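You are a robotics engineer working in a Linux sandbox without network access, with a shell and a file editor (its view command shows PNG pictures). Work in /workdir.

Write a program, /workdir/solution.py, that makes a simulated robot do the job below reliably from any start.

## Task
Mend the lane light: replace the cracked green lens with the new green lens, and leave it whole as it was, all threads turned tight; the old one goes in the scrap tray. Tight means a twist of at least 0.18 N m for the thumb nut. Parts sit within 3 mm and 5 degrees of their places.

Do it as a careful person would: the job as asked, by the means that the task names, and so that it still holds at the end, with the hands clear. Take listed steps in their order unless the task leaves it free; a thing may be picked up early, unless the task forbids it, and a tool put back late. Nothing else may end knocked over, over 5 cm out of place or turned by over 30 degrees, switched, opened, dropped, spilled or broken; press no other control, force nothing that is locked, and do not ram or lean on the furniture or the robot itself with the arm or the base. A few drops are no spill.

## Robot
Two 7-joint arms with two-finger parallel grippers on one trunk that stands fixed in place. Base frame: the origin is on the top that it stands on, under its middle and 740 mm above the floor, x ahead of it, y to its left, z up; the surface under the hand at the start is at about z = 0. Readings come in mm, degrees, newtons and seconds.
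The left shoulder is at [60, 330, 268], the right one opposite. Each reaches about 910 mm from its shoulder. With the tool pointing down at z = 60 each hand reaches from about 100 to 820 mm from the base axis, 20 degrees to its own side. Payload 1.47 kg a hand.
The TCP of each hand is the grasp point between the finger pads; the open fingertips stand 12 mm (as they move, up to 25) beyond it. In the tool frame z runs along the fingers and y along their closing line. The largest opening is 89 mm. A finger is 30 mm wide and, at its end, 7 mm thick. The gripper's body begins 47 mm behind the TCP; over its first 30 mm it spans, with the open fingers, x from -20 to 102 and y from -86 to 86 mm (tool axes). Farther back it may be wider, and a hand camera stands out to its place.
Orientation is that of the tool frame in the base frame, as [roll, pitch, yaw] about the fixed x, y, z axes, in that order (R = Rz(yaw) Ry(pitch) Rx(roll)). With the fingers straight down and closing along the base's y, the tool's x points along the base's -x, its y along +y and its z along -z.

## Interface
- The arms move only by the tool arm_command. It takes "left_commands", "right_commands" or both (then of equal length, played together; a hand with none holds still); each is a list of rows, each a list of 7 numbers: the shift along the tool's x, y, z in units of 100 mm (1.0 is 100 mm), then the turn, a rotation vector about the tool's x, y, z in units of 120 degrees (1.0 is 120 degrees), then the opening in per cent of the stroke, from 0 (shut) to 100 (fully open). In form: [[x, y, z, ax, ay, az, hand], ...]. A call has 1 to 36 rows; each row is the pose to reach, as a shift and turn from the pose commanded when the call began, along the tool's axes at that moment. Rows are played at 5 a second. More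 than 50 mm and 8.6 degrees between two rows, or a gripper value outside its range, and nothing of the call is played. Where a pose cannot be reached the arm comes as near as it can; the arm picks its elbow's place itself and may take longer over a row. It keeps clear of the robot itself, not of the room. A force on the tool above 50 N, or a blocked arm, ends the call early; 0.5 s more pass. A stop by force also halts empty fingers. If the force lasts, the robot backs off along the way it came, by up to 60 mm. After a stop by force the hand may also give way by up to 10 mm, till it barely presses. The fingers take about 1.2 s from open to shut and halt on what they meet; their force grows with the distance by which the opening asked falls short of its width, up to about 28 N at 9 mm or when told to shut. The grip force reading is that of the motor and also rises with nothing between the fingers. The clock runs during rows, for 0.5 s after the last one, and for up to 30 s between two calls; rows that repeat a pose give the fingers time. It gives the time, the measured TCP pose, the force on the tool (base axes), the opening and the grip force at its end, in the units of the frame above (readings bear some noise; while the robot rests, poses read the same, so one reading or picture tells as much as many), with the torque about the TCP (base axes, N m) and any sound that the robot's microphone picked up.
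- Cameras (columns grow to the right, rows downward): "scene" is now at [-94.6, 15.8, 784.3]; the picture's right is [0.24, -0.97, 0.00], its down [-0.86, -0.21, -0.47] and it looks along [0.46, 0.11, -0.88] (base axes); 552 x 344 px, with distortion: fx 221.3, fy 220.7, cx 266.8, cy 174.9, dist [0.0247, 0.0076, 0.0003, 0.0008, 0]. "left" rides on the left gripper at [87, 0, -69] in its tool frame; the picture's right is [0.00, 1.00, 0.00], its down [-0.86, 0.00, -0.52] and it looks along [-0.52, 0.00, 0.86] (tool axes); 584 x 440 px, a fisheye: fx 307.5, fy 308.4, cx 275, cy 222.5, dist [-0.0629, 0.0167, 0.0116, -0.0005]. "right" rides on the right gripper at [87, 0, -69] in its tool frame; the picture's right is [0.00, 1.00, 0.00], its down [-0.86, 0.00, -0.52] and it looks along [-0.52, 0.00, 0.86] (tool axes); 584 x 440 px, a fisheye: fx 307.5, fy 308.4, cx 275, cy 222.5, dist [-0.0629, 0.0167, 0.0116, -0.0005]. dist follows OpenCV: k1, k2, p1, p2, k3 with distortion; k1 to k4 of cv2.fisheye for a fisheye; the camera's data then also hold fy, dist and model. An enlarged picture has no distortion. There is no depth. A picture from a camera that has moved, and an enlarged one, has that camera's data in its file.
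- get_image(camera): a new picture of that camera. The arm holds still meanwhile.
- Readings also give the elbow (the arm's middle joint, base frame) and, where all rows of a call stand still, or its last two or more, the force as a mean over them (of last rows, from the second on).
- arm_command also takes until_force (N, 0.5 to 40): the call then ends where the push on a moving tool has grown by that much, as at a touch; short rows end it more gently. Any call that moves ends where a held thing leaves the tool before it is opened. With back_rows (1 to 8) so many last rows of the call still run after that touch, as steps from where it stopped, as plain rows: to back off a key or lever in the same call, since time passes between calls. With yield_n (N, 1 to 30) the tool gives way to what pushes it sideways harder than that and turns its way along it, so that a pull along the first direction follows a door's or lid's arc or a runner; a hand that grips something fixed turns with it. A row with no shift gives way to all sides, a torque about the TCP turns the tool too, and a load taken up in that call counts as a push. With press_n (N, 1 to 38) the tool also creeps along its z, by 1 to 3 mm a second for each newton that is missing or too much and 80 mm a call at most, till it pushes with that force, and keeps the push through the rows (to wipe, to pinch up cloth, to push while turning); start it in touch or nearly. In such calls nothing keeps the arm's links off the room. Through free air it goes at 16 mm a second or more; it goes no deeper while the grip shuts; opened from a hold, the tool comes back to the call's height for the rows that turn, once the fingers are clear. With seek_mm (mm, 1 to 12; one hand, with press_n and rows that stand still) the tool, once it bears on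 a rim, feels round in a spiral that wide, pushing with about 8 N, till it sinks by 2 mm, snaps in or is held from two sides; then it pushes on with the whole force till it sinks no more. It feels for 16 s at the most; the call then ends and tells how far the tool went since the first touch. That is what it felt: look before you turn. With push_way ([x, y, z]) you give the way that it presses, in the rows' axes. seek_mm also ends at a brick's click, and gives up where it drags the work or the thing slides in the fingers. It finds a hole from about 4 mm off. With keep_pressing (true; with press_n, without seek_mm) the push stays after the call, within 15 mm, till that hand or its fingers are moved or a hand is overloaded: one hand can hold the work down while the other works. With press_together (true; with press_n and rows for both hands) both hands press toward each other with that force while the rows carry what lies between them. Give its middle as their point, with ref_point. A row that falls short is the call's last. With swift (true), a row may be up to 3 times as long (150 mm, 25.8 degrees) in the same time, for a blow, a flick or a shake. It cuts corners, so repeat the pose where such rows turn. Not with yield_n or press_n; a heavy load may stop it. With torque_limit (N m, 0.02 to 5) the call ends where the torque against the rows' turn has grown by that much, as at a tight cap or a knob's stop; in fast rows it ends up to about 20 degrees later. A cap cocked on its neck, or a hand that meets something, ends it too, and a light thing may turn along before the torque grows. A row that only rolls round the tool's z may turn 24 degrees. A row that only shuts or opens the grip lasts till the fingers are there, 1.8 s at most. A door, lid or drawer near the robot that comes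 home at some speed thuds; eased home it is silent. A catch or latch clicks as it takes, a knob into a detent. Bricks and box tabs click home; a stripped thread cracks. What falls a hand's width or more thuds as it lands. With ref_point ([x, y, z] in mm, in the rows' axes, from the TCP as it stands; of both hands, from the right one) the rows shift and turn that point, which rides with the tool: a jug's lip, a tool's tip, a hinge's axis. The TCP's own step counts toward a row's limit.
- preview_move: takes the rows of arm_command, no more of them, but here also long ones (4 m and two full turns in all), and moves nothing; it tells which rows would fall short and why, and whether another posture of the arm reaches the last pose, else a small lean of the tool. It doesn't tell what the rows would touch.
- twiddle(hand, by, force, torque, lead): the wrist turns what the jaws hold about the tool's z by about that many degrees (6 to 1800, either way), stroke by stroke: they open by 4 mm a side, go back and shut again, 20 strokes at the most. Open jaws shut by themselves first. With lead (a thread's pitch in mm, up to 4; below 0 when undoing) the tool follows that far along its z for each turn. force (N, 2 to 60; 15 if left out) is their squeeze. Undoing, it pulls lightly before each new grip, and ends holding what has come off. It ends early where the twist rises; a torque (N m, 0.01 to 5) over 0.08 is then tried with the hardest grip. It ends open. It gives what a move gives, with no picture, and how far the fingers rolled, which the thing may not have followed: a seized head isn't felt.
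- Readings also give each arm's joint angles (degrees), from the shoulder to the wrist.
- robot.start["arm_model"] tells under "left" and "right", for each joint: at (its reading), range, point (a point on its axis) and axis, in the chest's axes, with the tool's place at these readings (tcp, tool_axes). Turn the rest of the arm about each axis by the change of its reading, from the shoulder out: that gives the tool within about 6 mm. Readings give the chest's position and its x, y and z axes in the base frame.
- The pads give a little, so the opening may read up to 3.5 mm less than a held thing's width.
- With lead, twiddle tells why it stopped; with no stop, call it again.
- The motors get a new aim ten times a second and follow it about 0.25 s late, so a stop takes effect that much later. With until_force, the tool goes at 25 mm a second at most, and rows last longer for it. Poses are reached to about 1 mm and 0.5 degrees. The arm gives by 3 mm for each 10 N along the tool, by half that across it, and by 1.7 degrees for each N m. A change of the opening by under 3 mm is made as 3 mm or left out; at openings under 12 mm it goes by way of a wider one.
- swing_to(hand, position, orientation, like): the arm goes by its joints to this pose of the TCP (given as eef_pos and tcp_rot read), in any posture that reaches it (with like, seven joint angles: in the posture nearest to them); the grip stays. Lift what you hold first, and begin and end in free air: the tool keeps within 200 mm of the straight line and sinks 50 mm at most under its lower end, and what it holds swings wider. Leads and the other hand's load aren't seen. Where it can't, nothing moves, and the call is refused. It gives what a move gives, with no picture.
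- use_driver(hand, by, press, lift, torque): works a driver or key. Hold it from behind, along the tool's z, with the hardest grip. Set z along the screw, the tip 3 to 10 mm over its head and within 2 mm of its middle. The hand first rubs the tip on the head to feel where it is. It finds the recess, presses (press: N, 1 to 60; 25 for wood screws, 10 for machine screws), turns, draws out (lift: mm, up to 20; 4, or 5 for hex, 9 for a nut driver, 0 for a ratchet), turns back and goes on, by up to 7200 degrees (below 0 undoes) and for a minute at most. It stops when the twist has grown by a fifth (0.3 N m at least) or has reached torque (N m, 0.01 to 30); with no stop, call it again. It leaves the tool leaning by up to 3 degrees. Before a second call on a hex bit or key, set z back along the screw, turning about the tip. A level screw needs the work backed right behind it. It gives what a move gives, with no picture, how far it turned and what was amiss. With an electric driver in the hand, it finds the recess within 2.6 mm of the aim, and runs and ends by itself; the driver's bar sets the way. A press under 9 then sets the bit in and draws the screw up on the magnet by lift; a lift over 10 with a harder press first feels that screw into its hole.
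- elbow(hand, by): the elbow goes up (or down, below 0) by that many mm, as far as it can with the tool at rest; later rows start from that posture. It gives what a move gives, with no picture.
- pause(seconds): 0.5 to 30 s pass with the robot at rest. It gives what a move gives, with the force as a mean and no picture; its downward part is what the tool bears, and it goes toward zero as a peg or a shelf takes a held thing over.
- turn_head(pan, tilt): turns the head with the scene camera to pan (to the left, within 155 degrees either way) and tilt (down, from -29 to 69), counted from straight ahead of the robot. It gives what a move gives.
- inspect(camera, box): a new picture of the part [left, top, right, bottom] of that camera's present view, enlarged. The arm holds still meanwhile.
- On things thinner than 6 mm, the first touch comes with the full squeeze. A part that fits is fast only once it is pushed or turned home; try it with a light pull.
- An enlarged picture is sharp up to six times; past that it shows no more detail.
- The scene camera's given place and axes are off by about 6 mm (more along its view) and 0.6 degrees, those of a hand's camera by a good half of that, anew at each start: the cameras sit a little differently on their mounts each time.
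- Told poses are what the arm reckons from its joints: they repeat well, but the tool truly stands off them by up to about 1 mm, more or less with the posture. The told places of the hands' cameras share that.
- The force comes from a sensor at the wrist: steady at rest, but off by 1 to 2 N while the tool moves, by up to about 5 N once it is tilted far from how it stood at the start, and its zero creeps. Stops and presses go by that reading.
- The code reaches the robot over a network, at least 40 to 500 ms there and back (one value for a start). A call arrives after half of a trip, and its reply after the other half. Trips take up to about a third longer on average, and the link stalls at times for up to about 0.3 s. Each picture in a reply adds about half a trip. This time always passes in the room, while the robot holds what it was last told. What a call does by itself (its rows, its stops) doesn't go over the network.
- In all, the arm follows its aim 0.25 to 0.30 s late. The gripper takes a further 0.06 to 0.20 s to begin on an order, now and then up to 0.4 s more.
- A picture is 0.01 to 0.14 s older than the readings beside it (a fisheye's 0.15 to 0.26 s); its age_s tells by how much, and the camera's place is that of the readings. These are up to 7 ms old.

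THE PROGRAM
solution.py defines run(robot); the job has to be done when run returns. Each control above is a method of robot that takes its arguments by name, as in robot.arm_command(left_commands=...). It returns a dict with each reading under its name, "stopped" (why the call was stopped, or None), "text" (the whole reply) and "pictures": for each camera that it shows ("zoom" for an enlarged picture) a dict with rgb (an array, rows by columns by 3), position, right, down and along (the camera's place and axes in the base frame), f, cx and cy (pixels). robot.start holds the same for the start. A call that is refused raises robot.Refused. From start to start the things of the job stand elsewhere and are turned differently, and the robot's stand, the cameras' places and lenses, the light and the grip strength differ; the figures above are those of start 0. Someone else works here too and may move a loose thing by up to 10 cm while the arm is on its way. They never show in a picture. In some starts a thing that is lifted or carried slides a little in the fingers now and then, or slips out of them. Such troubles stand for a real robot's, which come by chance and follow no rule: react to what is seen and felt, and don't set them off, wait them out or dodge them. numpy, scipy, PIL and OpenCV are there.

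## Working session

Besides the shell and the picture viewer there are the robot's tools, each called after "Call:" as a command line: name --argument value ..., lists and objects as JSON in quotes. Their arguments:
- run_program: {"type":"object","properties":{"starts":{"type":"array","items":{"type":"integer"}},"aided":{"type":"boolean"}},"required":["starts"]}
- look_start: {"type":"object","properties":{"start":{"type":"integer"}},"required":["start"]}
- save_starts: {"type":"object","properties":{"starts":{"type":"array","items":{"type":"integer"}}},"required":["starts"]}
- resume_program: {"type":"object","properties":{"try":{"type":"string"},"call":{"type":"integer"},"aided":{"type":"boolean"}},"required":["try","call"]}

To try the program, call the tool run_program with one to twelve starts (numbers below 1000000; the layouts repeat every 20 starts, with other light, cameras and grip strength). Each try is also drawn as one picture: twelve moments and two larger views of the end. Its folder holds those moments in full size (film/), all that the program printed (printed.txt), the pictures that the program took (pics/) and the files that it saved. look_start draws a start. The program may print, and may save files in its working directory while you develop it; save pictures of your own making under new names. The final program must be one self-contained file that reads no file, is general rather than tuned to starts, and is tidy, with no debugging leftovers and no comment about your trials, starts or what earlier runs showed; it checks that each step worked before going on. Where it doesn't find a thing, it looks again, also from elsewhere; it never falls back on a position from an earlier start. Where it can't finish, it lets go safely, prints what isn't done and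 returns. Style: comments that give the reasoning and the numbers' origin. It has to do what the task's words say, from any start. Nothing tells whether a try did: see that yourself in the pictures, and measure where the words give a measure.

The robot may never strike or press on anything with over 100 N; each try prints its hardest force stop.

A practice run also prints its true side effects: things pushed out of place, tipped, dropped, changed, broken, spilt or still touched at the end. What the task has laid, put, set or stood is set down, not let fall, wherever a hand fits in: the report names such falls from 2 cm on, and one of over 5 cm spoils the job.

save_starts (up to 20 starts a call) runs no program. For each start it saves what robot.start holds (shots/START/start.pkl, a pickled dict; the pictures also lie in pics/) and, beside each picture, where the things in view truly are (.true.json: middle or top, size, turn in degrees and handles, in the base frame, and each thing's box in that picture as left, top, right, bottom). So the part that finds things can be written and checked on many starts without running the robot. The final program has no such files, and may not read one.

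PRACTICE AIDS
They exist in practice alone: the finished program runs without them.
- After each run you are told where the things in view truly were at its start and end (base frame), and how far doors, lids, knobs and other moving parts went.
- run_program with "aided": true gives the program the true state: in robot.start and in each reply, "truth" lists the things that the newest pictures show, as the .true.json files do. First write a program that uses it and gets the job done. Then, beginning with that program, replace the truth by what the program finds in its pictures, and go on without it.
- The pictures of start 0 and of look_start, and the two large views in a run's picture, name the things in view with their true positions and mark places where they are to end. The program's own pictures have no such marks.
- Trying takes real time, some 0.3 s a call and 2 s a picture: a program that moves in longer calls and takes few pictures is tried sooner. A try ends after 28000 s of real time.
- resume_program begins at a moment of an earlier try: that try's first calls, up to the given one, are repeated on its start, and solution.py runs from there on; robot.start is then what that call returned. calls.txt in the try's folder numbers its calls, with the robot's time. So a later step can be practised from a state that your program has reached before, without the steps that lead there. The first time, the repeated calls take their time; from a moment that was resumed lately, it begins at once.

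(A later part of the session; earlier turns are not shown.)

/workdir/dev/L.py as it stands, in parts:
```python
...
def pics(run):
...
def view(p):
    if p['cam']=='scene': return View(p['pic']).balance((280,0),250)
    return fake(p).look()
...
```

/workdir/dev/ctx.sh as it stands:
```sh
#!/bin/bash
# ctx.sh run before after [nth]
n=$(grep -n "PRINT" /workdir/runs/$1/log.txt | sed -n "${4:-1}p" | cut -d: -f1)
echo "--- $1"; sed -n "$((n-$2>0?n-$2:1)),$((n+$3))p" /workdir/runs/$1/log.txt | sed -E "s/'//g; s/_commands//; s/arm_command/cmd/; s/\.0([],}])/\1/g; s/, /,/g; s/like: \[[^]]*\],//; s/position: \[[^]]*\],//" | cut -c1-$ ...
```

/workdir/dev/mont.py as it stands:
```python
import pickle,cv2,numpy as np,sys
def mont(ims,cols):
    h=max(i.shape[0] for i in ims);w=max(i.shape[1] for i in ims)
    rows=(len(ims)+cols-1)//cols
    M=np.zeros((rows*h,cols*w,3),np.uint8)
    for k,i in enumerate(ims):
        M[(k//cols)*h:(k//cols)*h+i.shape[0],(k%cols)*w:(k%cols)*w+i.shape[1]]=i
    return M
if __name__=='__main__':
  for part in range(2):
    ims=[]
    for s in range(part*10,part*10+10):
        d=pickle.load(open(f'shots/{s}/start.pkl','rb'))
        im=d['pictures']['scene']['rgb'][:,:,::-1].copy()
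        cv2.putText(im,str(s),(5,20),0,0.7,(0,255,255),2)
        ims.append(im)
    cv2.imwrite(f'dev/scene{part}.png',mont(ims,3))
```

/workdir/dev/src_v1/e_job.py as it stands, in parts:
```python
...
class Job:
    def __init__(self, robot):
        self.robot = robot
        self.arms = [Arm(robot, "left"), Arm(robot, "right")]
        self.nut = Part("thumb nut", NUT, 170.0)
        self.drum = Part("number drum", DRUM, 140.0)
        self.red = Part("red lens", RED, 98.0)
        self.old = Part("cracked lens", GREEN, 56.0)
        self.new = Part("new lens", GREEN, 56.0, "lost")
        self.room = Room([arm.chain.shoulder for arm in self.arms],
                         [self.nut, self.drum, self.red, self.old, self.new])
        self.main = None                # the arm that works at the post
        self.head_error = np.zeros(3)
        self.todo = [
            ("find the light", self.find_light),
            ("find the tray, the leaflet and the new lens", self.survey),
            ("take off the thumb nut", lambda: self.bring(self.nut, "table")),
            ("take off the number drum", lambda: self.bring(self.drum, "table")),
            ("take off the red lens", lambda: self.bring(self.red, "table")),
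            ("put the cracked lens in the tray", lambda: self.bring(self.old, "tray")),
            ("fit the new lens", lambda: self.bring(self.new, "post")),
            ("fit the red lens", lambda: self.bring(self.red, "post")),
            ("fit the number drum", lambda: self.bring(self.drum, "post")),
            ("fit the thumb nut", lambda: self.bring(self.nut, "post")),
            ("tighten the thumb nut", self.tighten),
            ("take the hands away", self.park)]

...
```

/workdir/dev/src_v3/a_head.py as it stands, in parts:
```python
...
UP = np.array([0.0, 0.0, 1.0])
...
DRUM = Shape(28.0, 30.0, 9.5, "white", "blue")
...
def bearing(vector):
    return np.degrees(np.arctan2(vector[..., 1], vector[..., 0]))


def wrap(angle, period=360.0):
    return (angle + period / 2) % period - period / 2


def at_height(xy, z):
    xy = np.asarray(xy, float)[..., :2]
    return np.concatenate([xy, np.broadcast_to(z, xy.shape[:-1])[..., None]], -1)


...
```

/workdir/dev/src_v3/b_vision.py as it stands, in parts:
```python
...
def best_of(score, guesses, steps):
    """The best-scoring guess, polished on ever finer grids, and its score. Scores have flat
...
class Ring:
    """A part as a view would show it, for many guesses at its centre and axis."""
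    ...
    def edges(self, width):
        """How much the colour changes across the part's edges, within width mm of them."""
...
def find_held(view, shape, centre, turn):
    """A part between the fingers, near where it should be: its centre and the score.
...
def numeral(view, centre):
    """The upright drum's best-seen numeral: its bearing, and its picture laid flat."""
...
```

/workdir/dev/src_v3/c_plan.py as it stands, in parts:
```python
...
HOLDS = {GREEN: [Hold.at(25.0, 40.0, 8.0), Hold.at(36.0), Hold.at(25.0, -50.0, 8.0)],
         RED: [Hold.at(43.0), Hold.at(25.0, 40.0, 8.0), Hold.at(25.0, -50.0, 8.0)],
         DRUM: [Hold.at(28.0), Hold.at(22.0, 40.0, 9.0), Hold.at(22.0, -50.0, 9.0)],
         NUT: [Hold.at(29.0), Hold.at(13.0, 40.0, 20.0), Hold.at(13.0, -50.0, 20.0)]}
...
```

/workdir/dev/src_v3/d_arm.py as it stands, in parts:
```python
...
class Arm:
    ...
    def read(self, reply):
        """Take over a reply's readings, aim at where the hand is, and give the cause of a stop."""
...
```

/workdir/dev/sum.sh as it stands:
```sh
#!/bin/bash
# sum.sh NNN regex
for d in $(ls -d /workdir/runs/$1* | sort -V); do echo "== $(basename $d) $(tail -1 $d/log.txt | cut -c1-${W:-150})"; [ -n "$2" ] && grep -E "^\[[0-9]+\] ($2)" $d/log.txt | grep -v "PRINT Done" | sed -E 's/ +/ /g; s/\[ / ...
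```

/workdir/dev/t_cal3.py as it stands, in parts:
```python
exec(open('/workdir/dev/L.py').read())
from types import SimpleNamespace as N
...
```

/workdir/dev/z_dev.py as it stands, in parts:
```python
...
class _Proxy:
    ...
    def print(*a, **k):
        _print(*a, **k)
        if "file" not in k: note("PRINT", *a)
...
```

Call:
run_program --starts '[40,41,42,43,44,45,46,47,48,49,50,51]'

```text
start 40: the program ran to its end; ended at 760 s after 226 calls; force stops 0; side effects: none; picture: runs/018_start40/film.png
truly, at the start (base frame, mm): green lens middle [241.0, -101.0, 21.0], turned -176.0 degrees; red lens middle [310.0, 30.0, 119.0], turned -90.0 degrees; number drum middle [310.0, 30.0, 155.0], turned -90.0 degrees; thumb nut middle [310.0, 30.0, 178.0], turned -90.0 degrees; cracked green lens middle [310.0, 30.0, 77.0], turned -90.0 degrees; scrap tray top [310.0, 340.0, 4.0], turned -90.0 degrees; leaflet middle [513.0, -147.0, 133.0], turned -103.0 degrees; scrap tray middle [310.0, 340.0, 18.0], turned -90.0 degrees
truly, at the end (base frame, mm): green lens middle [310.0, 30.0, 77.0], turned -35.0 degrees; red lens middle [310.0, 29.0, 119.0], turned -91.0 degrees; number drum middle [311.0, 30.0, 155.0], turned -91.0 degrees; thumb nut middle [310.0, 30.0, 178.0], turned 125.0 degrees; cracked green lens middle [306.0, 338.0, 25.0], turned -20.0 degrees; scrap tray top [310.0, 340.0, 4.0], turned -90.0 degrees
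The thumb nut: it did not find the stud.
Done: the new lens is in, the nut is tight and the cracked lens is in the tray.

start 41: the program ran to its end; ended at 835 s after 281 calls; force stops 0; side effects: none; picture: runs/018_start41/film.png
truly, at the start (base frame, mm): green lens middle [260.0, -115.0, 21.0], turned -134.0 degrees; red lens middle [310.0, -20.0, 119.0], turned -90.0 degrees; number drum middle [310.0, -20.0, 155.0], turned -90.0 degrees; thumb nut middle [310.0, -20.0, 178.0], turned -90.0 degrees; cracked green lens middle [310.0, -20.0, 77.0], turned -90.0 degrees; scrap tray top [310.0, 290.0, 4.0], turned -90.0 degrees; leaflet middle [544.0, -201.0, 133.0], turned -74.0 degrees
truly, at the end (base frame, mm): green lens middle [310.0, -20.0, 77.0], turned 37.0 degrees; red lens middle [310.0, -20.0, 119.0], turned 158.0 degrees; number drum middle [310.0, -21.0, 155.0], turned -91.0 degrees; thumb nut middle [310.0, -20.0, 178.0], turned 115.0 degrees; cracked green lens middle [310.0, 287.0, 25.0], turned -136.0 degrees; scrap tray top [310.0, 290.0, 4.0], turned -90.0 degrees
The red lens: it is not between the fingers.
The red lens: it slipped out of the fingers.
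The number drum: it slipped out of the fingers.
Done: the new lens is in, the nut is tight and the cracked lens is in the tray.

start 42: the program ran to its end; ended at 822 s after 263 calls; force stops 0; side effects: none; picture: runs/018_start42/film.png
truly, at the start (base frame, mm): green lens middle [303.0, 15.0, 21.0], turned -92.0 degrees; red lens middle [260.0, -70.0, 119.0], turned -90.0 degrees; number drum middle [260.0, -70.0, 155.0], turned -90.0 degrees; thumb nut middle [260.0, -70.0, 178.0], turned -90.0 degrees; cracked green lens middle [260.0, -70.0, 77.0], turned -90.0 degrees; scrap tray top [260.0, 240.0, 4.0], turned -90.0 degrees; leaflet middle [461.0, -280.0, 133.0], turned -87.0 degrees; scrap tray middle [260.0, 240.0, 18.0], turned -90.0 degrees
truly, at the end (base frame, mm): green lens middle [260.0, -70.0, 77.0], turned 15.0 degrees; red lens middle [260.0, -71.0, 119.0], turned -90.0 degrees; number drum middle [260.0, -70.0, 155.0], turned -92.0 degrees; thumb nut middle [260.0, -70.0, 178.0], turned -125.0 degrees; cracked green lens middle [257.0, 238.0, 25.0], turned -1.0 degrees; scrap tray top [260.0, 240.0, 4.0], turned -90.0 degrees
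The number drum: it slipped out of the fingers.
The thumb nut: it is not between the fingers.
Done: the new lens is in, the nut is tight and the cracked lens is in the tray.

start 43: the program ran to its end; ended at 793 s after 213 calls; force stops 0; side effects: none; picture: runs/018_start43/film.png
truly, at the start (base frame, mm): green lens middle [341.0, -187.0, 21.0], turned 166.0 degrees; red lens middle [310.0, -70.0, 119.0], turned -90.0 degrees; number drum middle [310.0, -70.0, 155.0], turned -90.0 degrees; thumb nut middle [310.0, -70.0, 178.0], turned -90.0 degrees; cracked green lens middle [310.0, -70.0, 77.0], turned -90.0 degrees; scrap tray top [310.0, 240.0, 4.0], turned -90.0 degrees; leaflet middle [561.0, -318.0, 133.0], turned -83.0 degrees; scrap tray middle [310.0, 240.0, 18.0], turned -90.0 degrees
truly, at the end (base frame, mm): green lens middle [311.0, -70.0, 77.0], turned -94.0 degrees; red lens middle [311.0, -70.0, 119.0], turned 90.0 degrees; number drum middle [310.0, -69.0, 155.0], turned -87.0 degrees; thumb nut middle [310.0, -70.0, 178.0], turned 13.0 degrees; cracked green lens middle [309.0, 241.0, 25.0], turned -120.0 degrees; scrap tray top [310.0, 240.0, 4.0], turned -90.0 degrees
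Done: the new lens is in, the nut is tight and the cracked lens is in the tray.

start 44: the program ran to its end; ended at 657 s after 196 calls; force stops 0; side effects: none; picture: runs/018_start44/film.png
truly, at the start (base frame, mm): green lens middle [412.0, 245.0, 21.0], turned 125.0 degrees; red lens middle [325.0, 127.0, 119.0], turned 45.0 degrees; number drum middle [325.0, 127.0, 155.0], turned 45.0 degrees; thumb nut middle [325.0, 127.0, 178.0], turned 45.0 degrees; cracked green lens middle [325.0, 127.0, 77.0], turned 45.0 degrees; scrap tray top [106.0, -92.0, 4.0], turned 45.0 degrees; leaflet middle [318.0, 503.0, 133.0], turned 45.0 degrees
truly, at the end (base frame, mm): green lens middle [326.0, 127.0, 77.0], turned 146.0 degrees; red lens middle [326.0, 127.0, 119.0], turned 45.0 degrees; number drum middle [326.0, 127.0, 155.0], turned 45.0 degrees; thumb nut middle [325.0, 127.0, 178.0], turned 47.0 degrees; cracked green lens middle [105.0, -92.0, 25.0], turned 35.0 degrees; scrap tray top [106.0, -92.0, 4.0], turned 45.0 degrees; leaflet middle [318.0, 503.0, 133.0], turned 45.0 degrees
Done: the new lens is in, the nut is tight and the cracked lens is in the tray.

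start 45: the program ran to its end; ended at 1019 s after 304 calls; force stops 0; side effects: none; picture: runs/018_start45/film.png
truly, at the start (base frame, mm): green lens middle [194.0, -16.0, 21.0], turned -28.0 degrees; red lens middle [210.0, -120.0, 119.0], turned -90.0 degrees; number drum middle [210.0, -120.0, 155.0], turned -90.0 degrees; thumb nut middle [210.0, -120.0, 178.0], turned -90.0 degrees; cracked green lens middle [210.0, -120.0, 77.0], turned -90.0 degrees; scrap tray top [210.0, 190.0, 4.0], turned -90.0 degrees; leaflet middle [413.0, -377.0, 133.0], turned -93.0 degrees; scrap tray middle [210.0, 190.0, 18.0], turned -90.0 degrees
truly, at the end (base frame, mm): green lens middle [210.0, -119.0, 77.0], turned 47.0 degrees; red lens middle [211.0, -120.0, 119.0], turned -157.0 degrees; number drum middle [210.0, -120.0, 155.0], turned -90.0 degrees; thumb nut middle [210.0, -120.0, 178.0], turned -103.0 degrees; cracked green lens middle [210.0, 191.0, 25.0], turned -106.0 degrees; scrap tray top [210.0, 190.0, 4.0], turned -90.0 degrees
The red lens: it slipped out of the fingers.
The cracked lens: it slipped out of the fingers.
The red lens: it slipped out of the fingers.
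Done: the new lens is in, the nut is tight and the cracked lens is in the tray.

start 46: the program ran to its end; ended at 711 s after 225 calls; force stops 0; side effects: none; picture: runs/018_start46/film.png
truly, at the start (base frame, mm): green lens middle [252.0, 50.0, 21.0], turned -46.0 degrees; red lens middle [260.0, -70.0, 119.0], turned -90.0 degrees; number drum middle [260.0, -70.0, 155.0], turned -90.0 degrees; thumb nut middle [260.0, -70.0, 178.0], turned -90.0 degrees; cracked green lens middle [260.0, -70.0, 77.0], turned -90.0 degrees; scrap tray top [260.0, 240.0, 4.0], turned -90.0 degrees; scrap tray middle [260.0, 240.0, 18.0], turned -90.0 degrees; leaflet middle [429.0, -315.0, 133.0], turned -90.0 degrees
truly, at the end (base frame, mm): green lens middle [260.0, -70.0, 77.0], turned 74.0 degrees; red lens middle [260.0, -70.0, 119.0], turned 10.0 degrees; number drum middle [261.0, -70.0, 155.0], turned -90.0 degrees; thumb nut middle [260.0, -70.0, 178.0], turned 93.0 degrees; cracked green lens middle [262.0, 241.0, 25.0], turned -110.0 degrees; scrap tray top [260.0, 240.0, 4.0], turned -90.0 degrees
Done: the new lens is in, the nut is tight and the cracked lens is in the tray.

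start 47: the program ran to its end; ended at 705 s after 215 calls; force stops 0; side effects: none; picture: runs/018_start47/film.png
truly, at the start (base frame, mm): green lens middle [191.0, 21.0, 21.0], turned 60.0 degrees; red lens middle [310.0, 30.0, 119.0], turned -90.0 degrees; number drum middle [310.0, 30.0, 155.0], turned -90.0 degrees; thumb nut middle [310.0, 30.0, 178.0], turned -90.0 degrees; cracked green lens middle [310.0, 30.0, 77.0], turned -90.0 degrees; scrap tray top [310.0, 340.0, 4.0], turned -90.0 degrees; leaflet middle [509.0, -74.0, 133.0], turned -80.0 degrees; scrap tray middle [310.0, 340.0, 18.0], turned -90.0 degrees
truly, at the end (base frame, mm): green lens middle [310.0, 30.0, 77.0], turned 90.0 degrees; red lens middle [310.0, 30.0, 119.0], turned -93.0 degrees; number drum middle [310.0, 31.0, 155.0], turned -90.0 degrees; thumb nut middle [310.0, 30.0, 178.0], turned 167.0 degrees; cracked green lens middle [311.0, 341.0, 25.0], turned 55.0 degrees; scrap tray top [308.0, 340.0, 4.0], turned -90.0 degrees
The cracked lens: it slipped out of the fingers.
Done: the new lens is in, the nut is tight and the cracked lens is in the tray.

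start 48: the program ran to its end; ended at 722 s after 206 calls; force stops 0; side effects: none; picture: runs/018_start48/film.png
truly, at the start (base frame, mm): green lens middle [370.0, -247.0, 21.0], turned -17.0 degrees; red lens middle [310.0, -70.0, 119.0], turned -90.0 degrees; number drum middle [310.0, -70.0, 155.0], turned -90.0 degrees; thumb nut middle [310.0, -70.0, 178.0], turned -90.0 degrees; cracked green lens middle [310.0, -70.0, 77.0], turned -90.0 degrees; scrap tray top [310.0, 240.0, 4.0], turned -90.0 degrees; leaflet middle [556.0, -253.0, 133.0], turned -89.0 degrees; scrap tray middle [310.0, 240.0, 18.0], turned -90.0 degrees
truly, at the end (base frame, mm): green lens middle [310.0, -69.0, 77.0], turned 142.0 degrees; red lens middle [311.0, -70.0, 119.0], turned -90.0 degrees; number drum middle [310.0, -71.0, 155.0], turned -90.0 degrees; thumb nut middle [310.0, -70.0, 178.0], turned 74.0 degrees; cracked green lens middle [310.0, 239.0, 25.0], turned -110.0 degrees; scrap tray top [310.0, 240.0, 4.0], turned -90.0 degrees
Done: the new lens is in, the nut is tight and the cracked lens is in the tray.

start 49: the program ran to its end; ended at 716 s after 200 calls; force stops 0; side effects: none; picture: runs/018_start49/film.png
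truly, at the start (base frame, mm): green lens middle [370.0, -189.0, 21.0], turned -22.0 degrees; red lens middle [310.0, -70.0, 119.0], turned -90.0 degrees; number drum middle [310.0, -70.0, 155.0], turned -90.0 degrees; thumb nut middle [310.0, -70.0, 178.0], turned -90.0 degrees; cracked green lens middle [310.0, -70.0, 77.0], turned -90.0 degrees; scrap tray top [310.0, 240.0, 4.0], turned -90.0 degrees; leaflet middle [561.0, -154.0, 133.0], turned -86.0 degrees
truly, at the end (base frame, mm): green lens middle [310.0, -70.0, 77.0], turned 102.0 degrees; red lens middle [310.0, -70.0, 119.0], turned -89.0 degrees; number drum middle [311.0, -70.0, 155.0], turned -90.0 degrees; thumb nut middle [310.0, -70.0, 178.0], turned 87.0 degrees; cracked green lens middle [310.0, 239.0, 25.0], turned -130.0 degrees; scrap tray top [310.0, 240.0, 4.0], turned -90.0 degrees
Done: the new lens is in, the nut is tight and the cracked lens is in the tray.

start 50: the program ran to its end; ended at 732 s after 201 calls; force stops 0; side effects: none; picture: runs/018_start50/film.png
truly, at the start (base frame, mm): green lens middle [318.0, -315.0, 21.0], turned 158.0 degrees; red lens middle [310.0, -120.0, 119.0], turned -90.0 degrees; number drum middle [310.0, -120.0, 155.0], turned -90.0 degrees; thumb nut middle [310.0, -120.0, 178.0], turned -90.0 degrees; cracked green lens middle [310.0, -120.0, 77.0], turned -90.0 degrees; scrap tray top [310.0, 190.0, 4.0], turned -90.0 degrees; scrap tray middle [310.0, 190.0, 18.0], turned -90.0 degrees
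truly, at the end (base frame, mm): green lens middle [311.0, -120.0, 77.0], turned 178.0 degrees; red lens middle [310.0, -119.0, 119.0], turned -89.0 degrees; number drum middle [310.0, -119.0, 155.0], turned -92.0 degrees; thumb nut middle [310.0, -120.0, 178.0], turned -80.0 degrees; cracked green lens middle [310.0, 190.0, 25.0], turned 100.0 degrees; scrap tray top [310.0, 190.0, 4.0], turned -90.0 degrees
Done: the new lens is in, the nut is tight and the cracked lens is in the tray.

start 51: the program ran to its end; ended at 721 s after 212 calls; force stops 0; side effects: none; picture: runs/018_start51/film.png
truly, at the start (base frame, mm): green lens middle [445.0, -146.0, 21.0], turned 115.0 degrees; red lens middle [310.0, -170.0, 119.0], turned -90.0 degrees; number drum middle [310.0, -170.0, 155.0], turned -90.0 degrees; thumb nut middle [310.0, -170.0, 178.0], turned -90.0 degrees; cracked green lens middle [310.0, -170.0, 77.0], turned -90.0 degrees; scrap tray top [310.0, 140.0, 4.0], turned -90.0 degrees; scrap tray middle [310.0, 140.0, 18.0], turned -90.0 degrees
truly, at the end (base frame, mm): green lens middle [311.0, -170.0, 77.0], turned 15.0 degrees; red lens middle [311.0, -170.0, 119.0], turned -139.0 degrees; number drum middle [310.0, -170.0, 155.0], turned -92.0 degrees; thumb nut middle [310.0, -170.0, 178.0], turned -87.0 degrees; cracked green lens middle [311.0, 141.0, 25.0], turned 30.0 degrees; scrap tray top [310.0, 140.0, 4.0], turned -90.0 degrees
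The number drum: it slipped out of the fingers.
Done: the new lens is in, the nut is tight and the cracked lens is in the tray.
```

```bash
cd /workdir && W=170 dev/ctx.sh 018_start40 13 0 1 | grep -v "preview\|fly\|pause\|get_image"; W=170 dev/ctx.sh 018_start42 6 9 2 | grep -v "preview\|fly\|pause\|get_image"; D=" " W=60 dev/sum.sh 018 "drum slip|nut on|final nut|numeral" | grep -v ==; for d in runs/018*; do grep twist $d/log.txt | tail -1; done | paste -sd' '
```

```text
--- 018_start40
[494] sight thumb nut [484.69 205.9    0.  ] [0. 0. 1.] 0.97
[496]   # 179 cmd {left: [0,-0,0.45,52]} p [484.6,205.4,78.7] gap 45.9 F [-0.2,-0.2,0] 
[499]   # 180 cmd {left: [0,-0,0.5,52],until_force: 6} p [484.8,206,28.8] gap 45.9 F [0.4,0.3,-0.4] 
[500]   # 181 cmd {left: [0,0,0,0]} p [484.9,206.1,29] gap 30.8 F [0.2,0.3,0.2] 
[504]   # 182 cmd {left: [0,0,-2.31,0]} p [484.8,205.9,261] gap 30.8 F [0.2,-0.5,-0.4] 
[506]   # 183 swing_to {hand: left,orientation: [180,0,-80]} p [309.3,30.5,260.4] gap 30.8 F [0,-0.2,-0.5] q [48.2,-16.4,1.8,128.4,0.6,68.2,-30.4] 
[508]   # 185 cmd {left: [0,-0,0.32,0]} p [309.9,30.6,227.4] gap 30.8 F [0,0,-0.2] 
[510]   # 186 cmd {left: [0,-0,0.13,0],until_force: 4} p [310.2,30.6,214.7] gap 30.8 F [-0.1,0,-0.5] 
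[513]   # 187 cmd {left: [0,0,0,0],press_n: 6,seek_mm: 5} p [309.7,30.6,200.6] gap 30.8 F [-0.1,-0.1,0.1] STOP stopped in row 2 (left hand): it sank and bears again,or is
[513] nut on [-0.07 -0.11 -4.4 ]
[513] PRINT The thumb nut: it did not find the stud.
--- 018_start42
[574]   # 223 cmd {left: [0,-0,1.36,52]} p [434.6,55.1,123.8] gap 46.0 F [0.2,-0.3,0.2] 
[574] sight thumb nut [436.28  57.21   0.  ] [0. 0. 1.] 0.97
[575]   # 225 cmd {left: [0.03,0.01,0.45,52]} p [436.4,57.9,78.9] gap 46.0 F [0.1,-0.4,0.3] 
[578]   # 226 cmd {left: [0,-0,0.5,52],until_force: 6} p [436.3,57.7,29.2] gap 46.0 F [0.2,-0.3,0.3] 
[580]   # 227 cmd {left: [0,0,0,0]} p [436.3,57.7,29.3] gap 0.0 F [0.2,-0.3,0.3] 
[580] PRINT The thumb nut: it is not between the fingers.
[584]   # 229 cmd {left: [0,0,0,52]} p [436.3,57.7,29.3] gap 45.6 F [0.2,-0.3,0.3] 
[594]   # 230 cmd {left: [-0,0,-2.31,52],until_force: 25} p [436.2,57.5,260] gap 45.6 F [0.1,-0.3,0] 
[596]   # 231 swing_to {hand: left,orientation: [180,0,0]} p [436.3,58.1,334.8] gap 45.6 F [0.5,-0.4,0] q [28.6,-2.7,7.1,102.4,0.3,80.6,35.5] 
[596] sight thumb nut [371.04  37.68   0.  ] [0. 0. 1.] 0.96
[474] drum slip -0.1 [513] nut on [-0.07 -0.11 -4.4] [579] nut on [0.08 -0.47 -0.8] [755] final nut 0.03
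[616] numeral 0.8 0.6 [616] drum slip -27.01 [657] nut on [0.12 0.29 -0.5] [828] final nut 0.02
[548] numeral 0.97 0.56 [548] drum slip -12.49 [640] nut on [-0.11 -0.23 0.4] [816] final nut 0.04
[554] drum slip -2.78 [620] nut on [-0.27 -0.13 0.1] [787] final nut 0.05
[455] drum slip -0.7 [488] nut on [-0.24 0.23 -2.] [651] final nut 0.04
[767] drum slip -0.1 [835] nut on [0.25 -0.9 -0.4] [1012] final nut 0.0
[497] drum slip -0.3 [542] nut on [0.29 0.16 0.1] [706] final nut 0.04
[484] drum slip -1.41 [533] nut on [-0.61 0.27 -0.8] [698] final nut 0.07
[479] drum slip -0.73 [540] nut on [0.03 -0.36 0.2] [717] final nut 0.0
[481] drum slip 3.79 [535] nut on [-0.86 0.27 0.6] [711] final nut 0.05
[515] drum slip 2.97 [557] nut on [0.46 -0.38 -0.3] [725] final nut 0.05
[501] numeral 0.98 0.68 [501] drum slip -31.72 [553] nut on [-1.05 -0.13 0.] [716] final nut 0.03
[752] twist 0.37 0.01 [826] twist 0.34 0.01 [813] twist 0.32 -0.01 [784] twist 0.31 0.01 [649] twist 0.56 0.0 [1009] twist 0.37 0.01 [703] twist 0.31 0.02 [696] twist 0.44 -0.01 [714] twist 0.29 0.02 [708] twist 0.42 0.0 [722] twist 0.35 -0.01 [714] twist 0.28 0.0
```

```bash
cd /workdir && grep -h -o "SOUND.*" runs/0*/log.txt | sort | uniq -c; for s in 44 47 50 48; do grep twist runs/018_start$s/log.txt | awk '{print $3}' | paste -sd' '; done; cat > dev/t_num.py <<'E'
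exec(open('/workdir/dev/L.py').read())
out=[]
for d in sorted(glob.glob('runs/01[2-7]*')):
    r=d.split('/')[1]; L=open(d+'/log.txt').read().split('\n')
    if not any('drum slip' in l for l in L): continue
    P=pics(r); post={l.split()[2]:np.array(l.split('[')[2].split(']')[0].split(),float)[:2] for l in L if '] calib' in l}
    i=next(i for i,l in enumerate(L) if 'take off the number' in l)
    ref=next(int(l.split('#')[1].split()[0]) for l in L[i:] if 'get_image' in l)
    i=max(i for i,l in enumerate(L) if 'drum slip' in l)
    n=next(int(l.split('#')[1].split()[0]) for l in L[i::-1] if 'get_image' in l)
    row=[]
    for k in (ref,n):
        p=P[k]; v=view(p)
        if k==ref: c=at_height(post.get(p['cam'],p['tcp']),155.)
        else:
            c=p['tcp']+p['turn']@HOLDS[DRUM][0].foot+15*UP
            c2,s=find_held(v,DRUM,c,p['turn'])
            if s>.6 and abs(c2-c).max()>2.5: c=c2
        T=p['T']['number drum']
        f=lambda o:Ring(v,DRUM,c+o@p['turn'].T[:2],np.tile(UP,(len(o),1))).edges(0.5)
        o,s=best_of(f,np.zeros((1,2)),(1.,1.))
        row+=[wrap(numeral(v,c)[0]-T['yaw'],90),wrap(numeral(v,c+o[1]*p['turn'][:,1])[0]-T['yaw'],90),wrap(numeral(v,c+o@p['turn'].T[:2])[0]-T['yaw'],90),*o,wrap(numeral(v,c)[0]-bearing(v.origin-c))]
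    row=np.array(row); out.append(row[6:9]-row[:3]); print(r,P[ref]['cam'][0],P[n]['cam'][0],row.round(1),T['tilt'])
print(np.std(out,0),np.abs(out).max(0))
E
python dev/t_num.py | tail -32
```

```text
     79 SOUND heard: thud
      3 SOUND heard: thud, thud
188 0.56
206 0.16 0.44
191 0.2 0.18 0.35
198 0.29
012_start12 r l [ 44.3 -44.5 -44.5   0.5   0.3  -2.  -44.6 -44.9  44.1   1.5  -0.4  16. ] 0
012_start13 r l [-44.7 -44.9 -44.9   1.2  -0.2 -21.   44.   44.2  44.2   1.4   0.3  -6. ] 0
012_start15 r l [-44.1  44.5  44.5   0.5  -0.6 -16.   43.2  44.5  44.5   0.7   0.4 -27. ] 0
012_start16 r r [-44.7 -44.7  43.3   1.    0.   45.   44.5  43.3  43.3   0.7  -0.2  40. ] 0
012_start17 r l [43.9 43.9 44.9 -0.4 -0.  22.  44.8 44.8 44.8  0.5  0.  24. ] 0
012_start19 r r [ 44.   44.1  44.1   0.3   0.1 -36.   44.5  44.5  44.5   0.4  -0.  -36. ] 0
012_start3 r r [ 44.4  44.5 -44.6   1.    0.  -25.   44.8  44.8  44.8   0.2  -0.  -26. ] 0
012_start4 l l [-43.9  44.5  44.5   0.5  -0.9 -11.  -44.3  42.   43.    0.6  -1.1 -31. ] 0
012_start5 r l [ 43.9  43.8  42.8   1.1  -0.1  34.  -44.7  42.8  41.9   1.2  -0.7  34. ] 0
012_start6 r r [ 43.8  43.9  43.9   0.7   0.1  34.   43.7  44.8  44.8   0.7   0.3 -32. ] 0
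012_start8 r l [ 44.1 -44.7 -44.7   0.7   0.4 -27.   44.8  44.5  44.5  -0.1  -0.4 -26. ] 0
012_start9 r r [ 42.7  42.9  42.9   0.2   0.2  41.  -44.1  43.7  42.7   1.2  -0.4  45. ] 0
013_start10 r r [ 44.8  43.7  43.7   0.2  -0.2  36.  -44.7  43.   42.    1.2  -0.5  42. ] 0
013_start11 r l [ 43.1  44.5  44.5   0.7   0.5  23.   43.7  44.8  44.8  -0.    0.2 -33. ] 0
014_start0 l r [ 44.3  44.2 -44.7   1.2  -0.  -17.  -43.7  43.8  43.8   0.1  -0.7 -36. ] 0
014_start10 r r [-44.8  43.9  43.9  -0.1  -0.5  36.  -43.6  44.2  44.2  -0.1  -0.4  44. ] 0
014_start2 r r [43.7 45.  45.  -1.2  0.4  3.  44.4 44.4 44.4 -0.1 -0.   9. ] 0
014_start4 l l [-44.   44.6  44.7   0.7  -0.6 -11.  -43.1  44.5  42.6   2.4  -0.6  39. ] 0
015_start4 l l [-43.9  44.6  44.6   0.4  -0.7 -11.  -42.  -44.3 -44.3  -0.1  -0.5 -40. ] 0
015_start5 r l [ 44.4  44.5  44.5   0.7   0.1  34.   44.2  44.1  44.1  -0.1  -0.2 -31. ] 0
015_start6 r r [44.4 44.4 43.4  0.4  0.  34.  44.1 42.9 42.9  0.1 -0.3 29. ] 0
015_start7 l r [-44.7  44.1  44.1   0.   -0.4  43.   44.4  43.2  43.2  -0.5  -0.4  42. ] 0
016_start20 l l [-44.4 -44.8 -44.8  -0.1  -0.5 -14.   44.8  44.7  44.7   0.1  -0.1 -14. ] 0Traceback (most recent call last):
  File "/workdir/dev/t_num.py", line 19, in <module>
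    T=p['T']['number drum']
      ~~~~~~^^^^^^^^^^^^^^^
KeyError: 'number drum'
```

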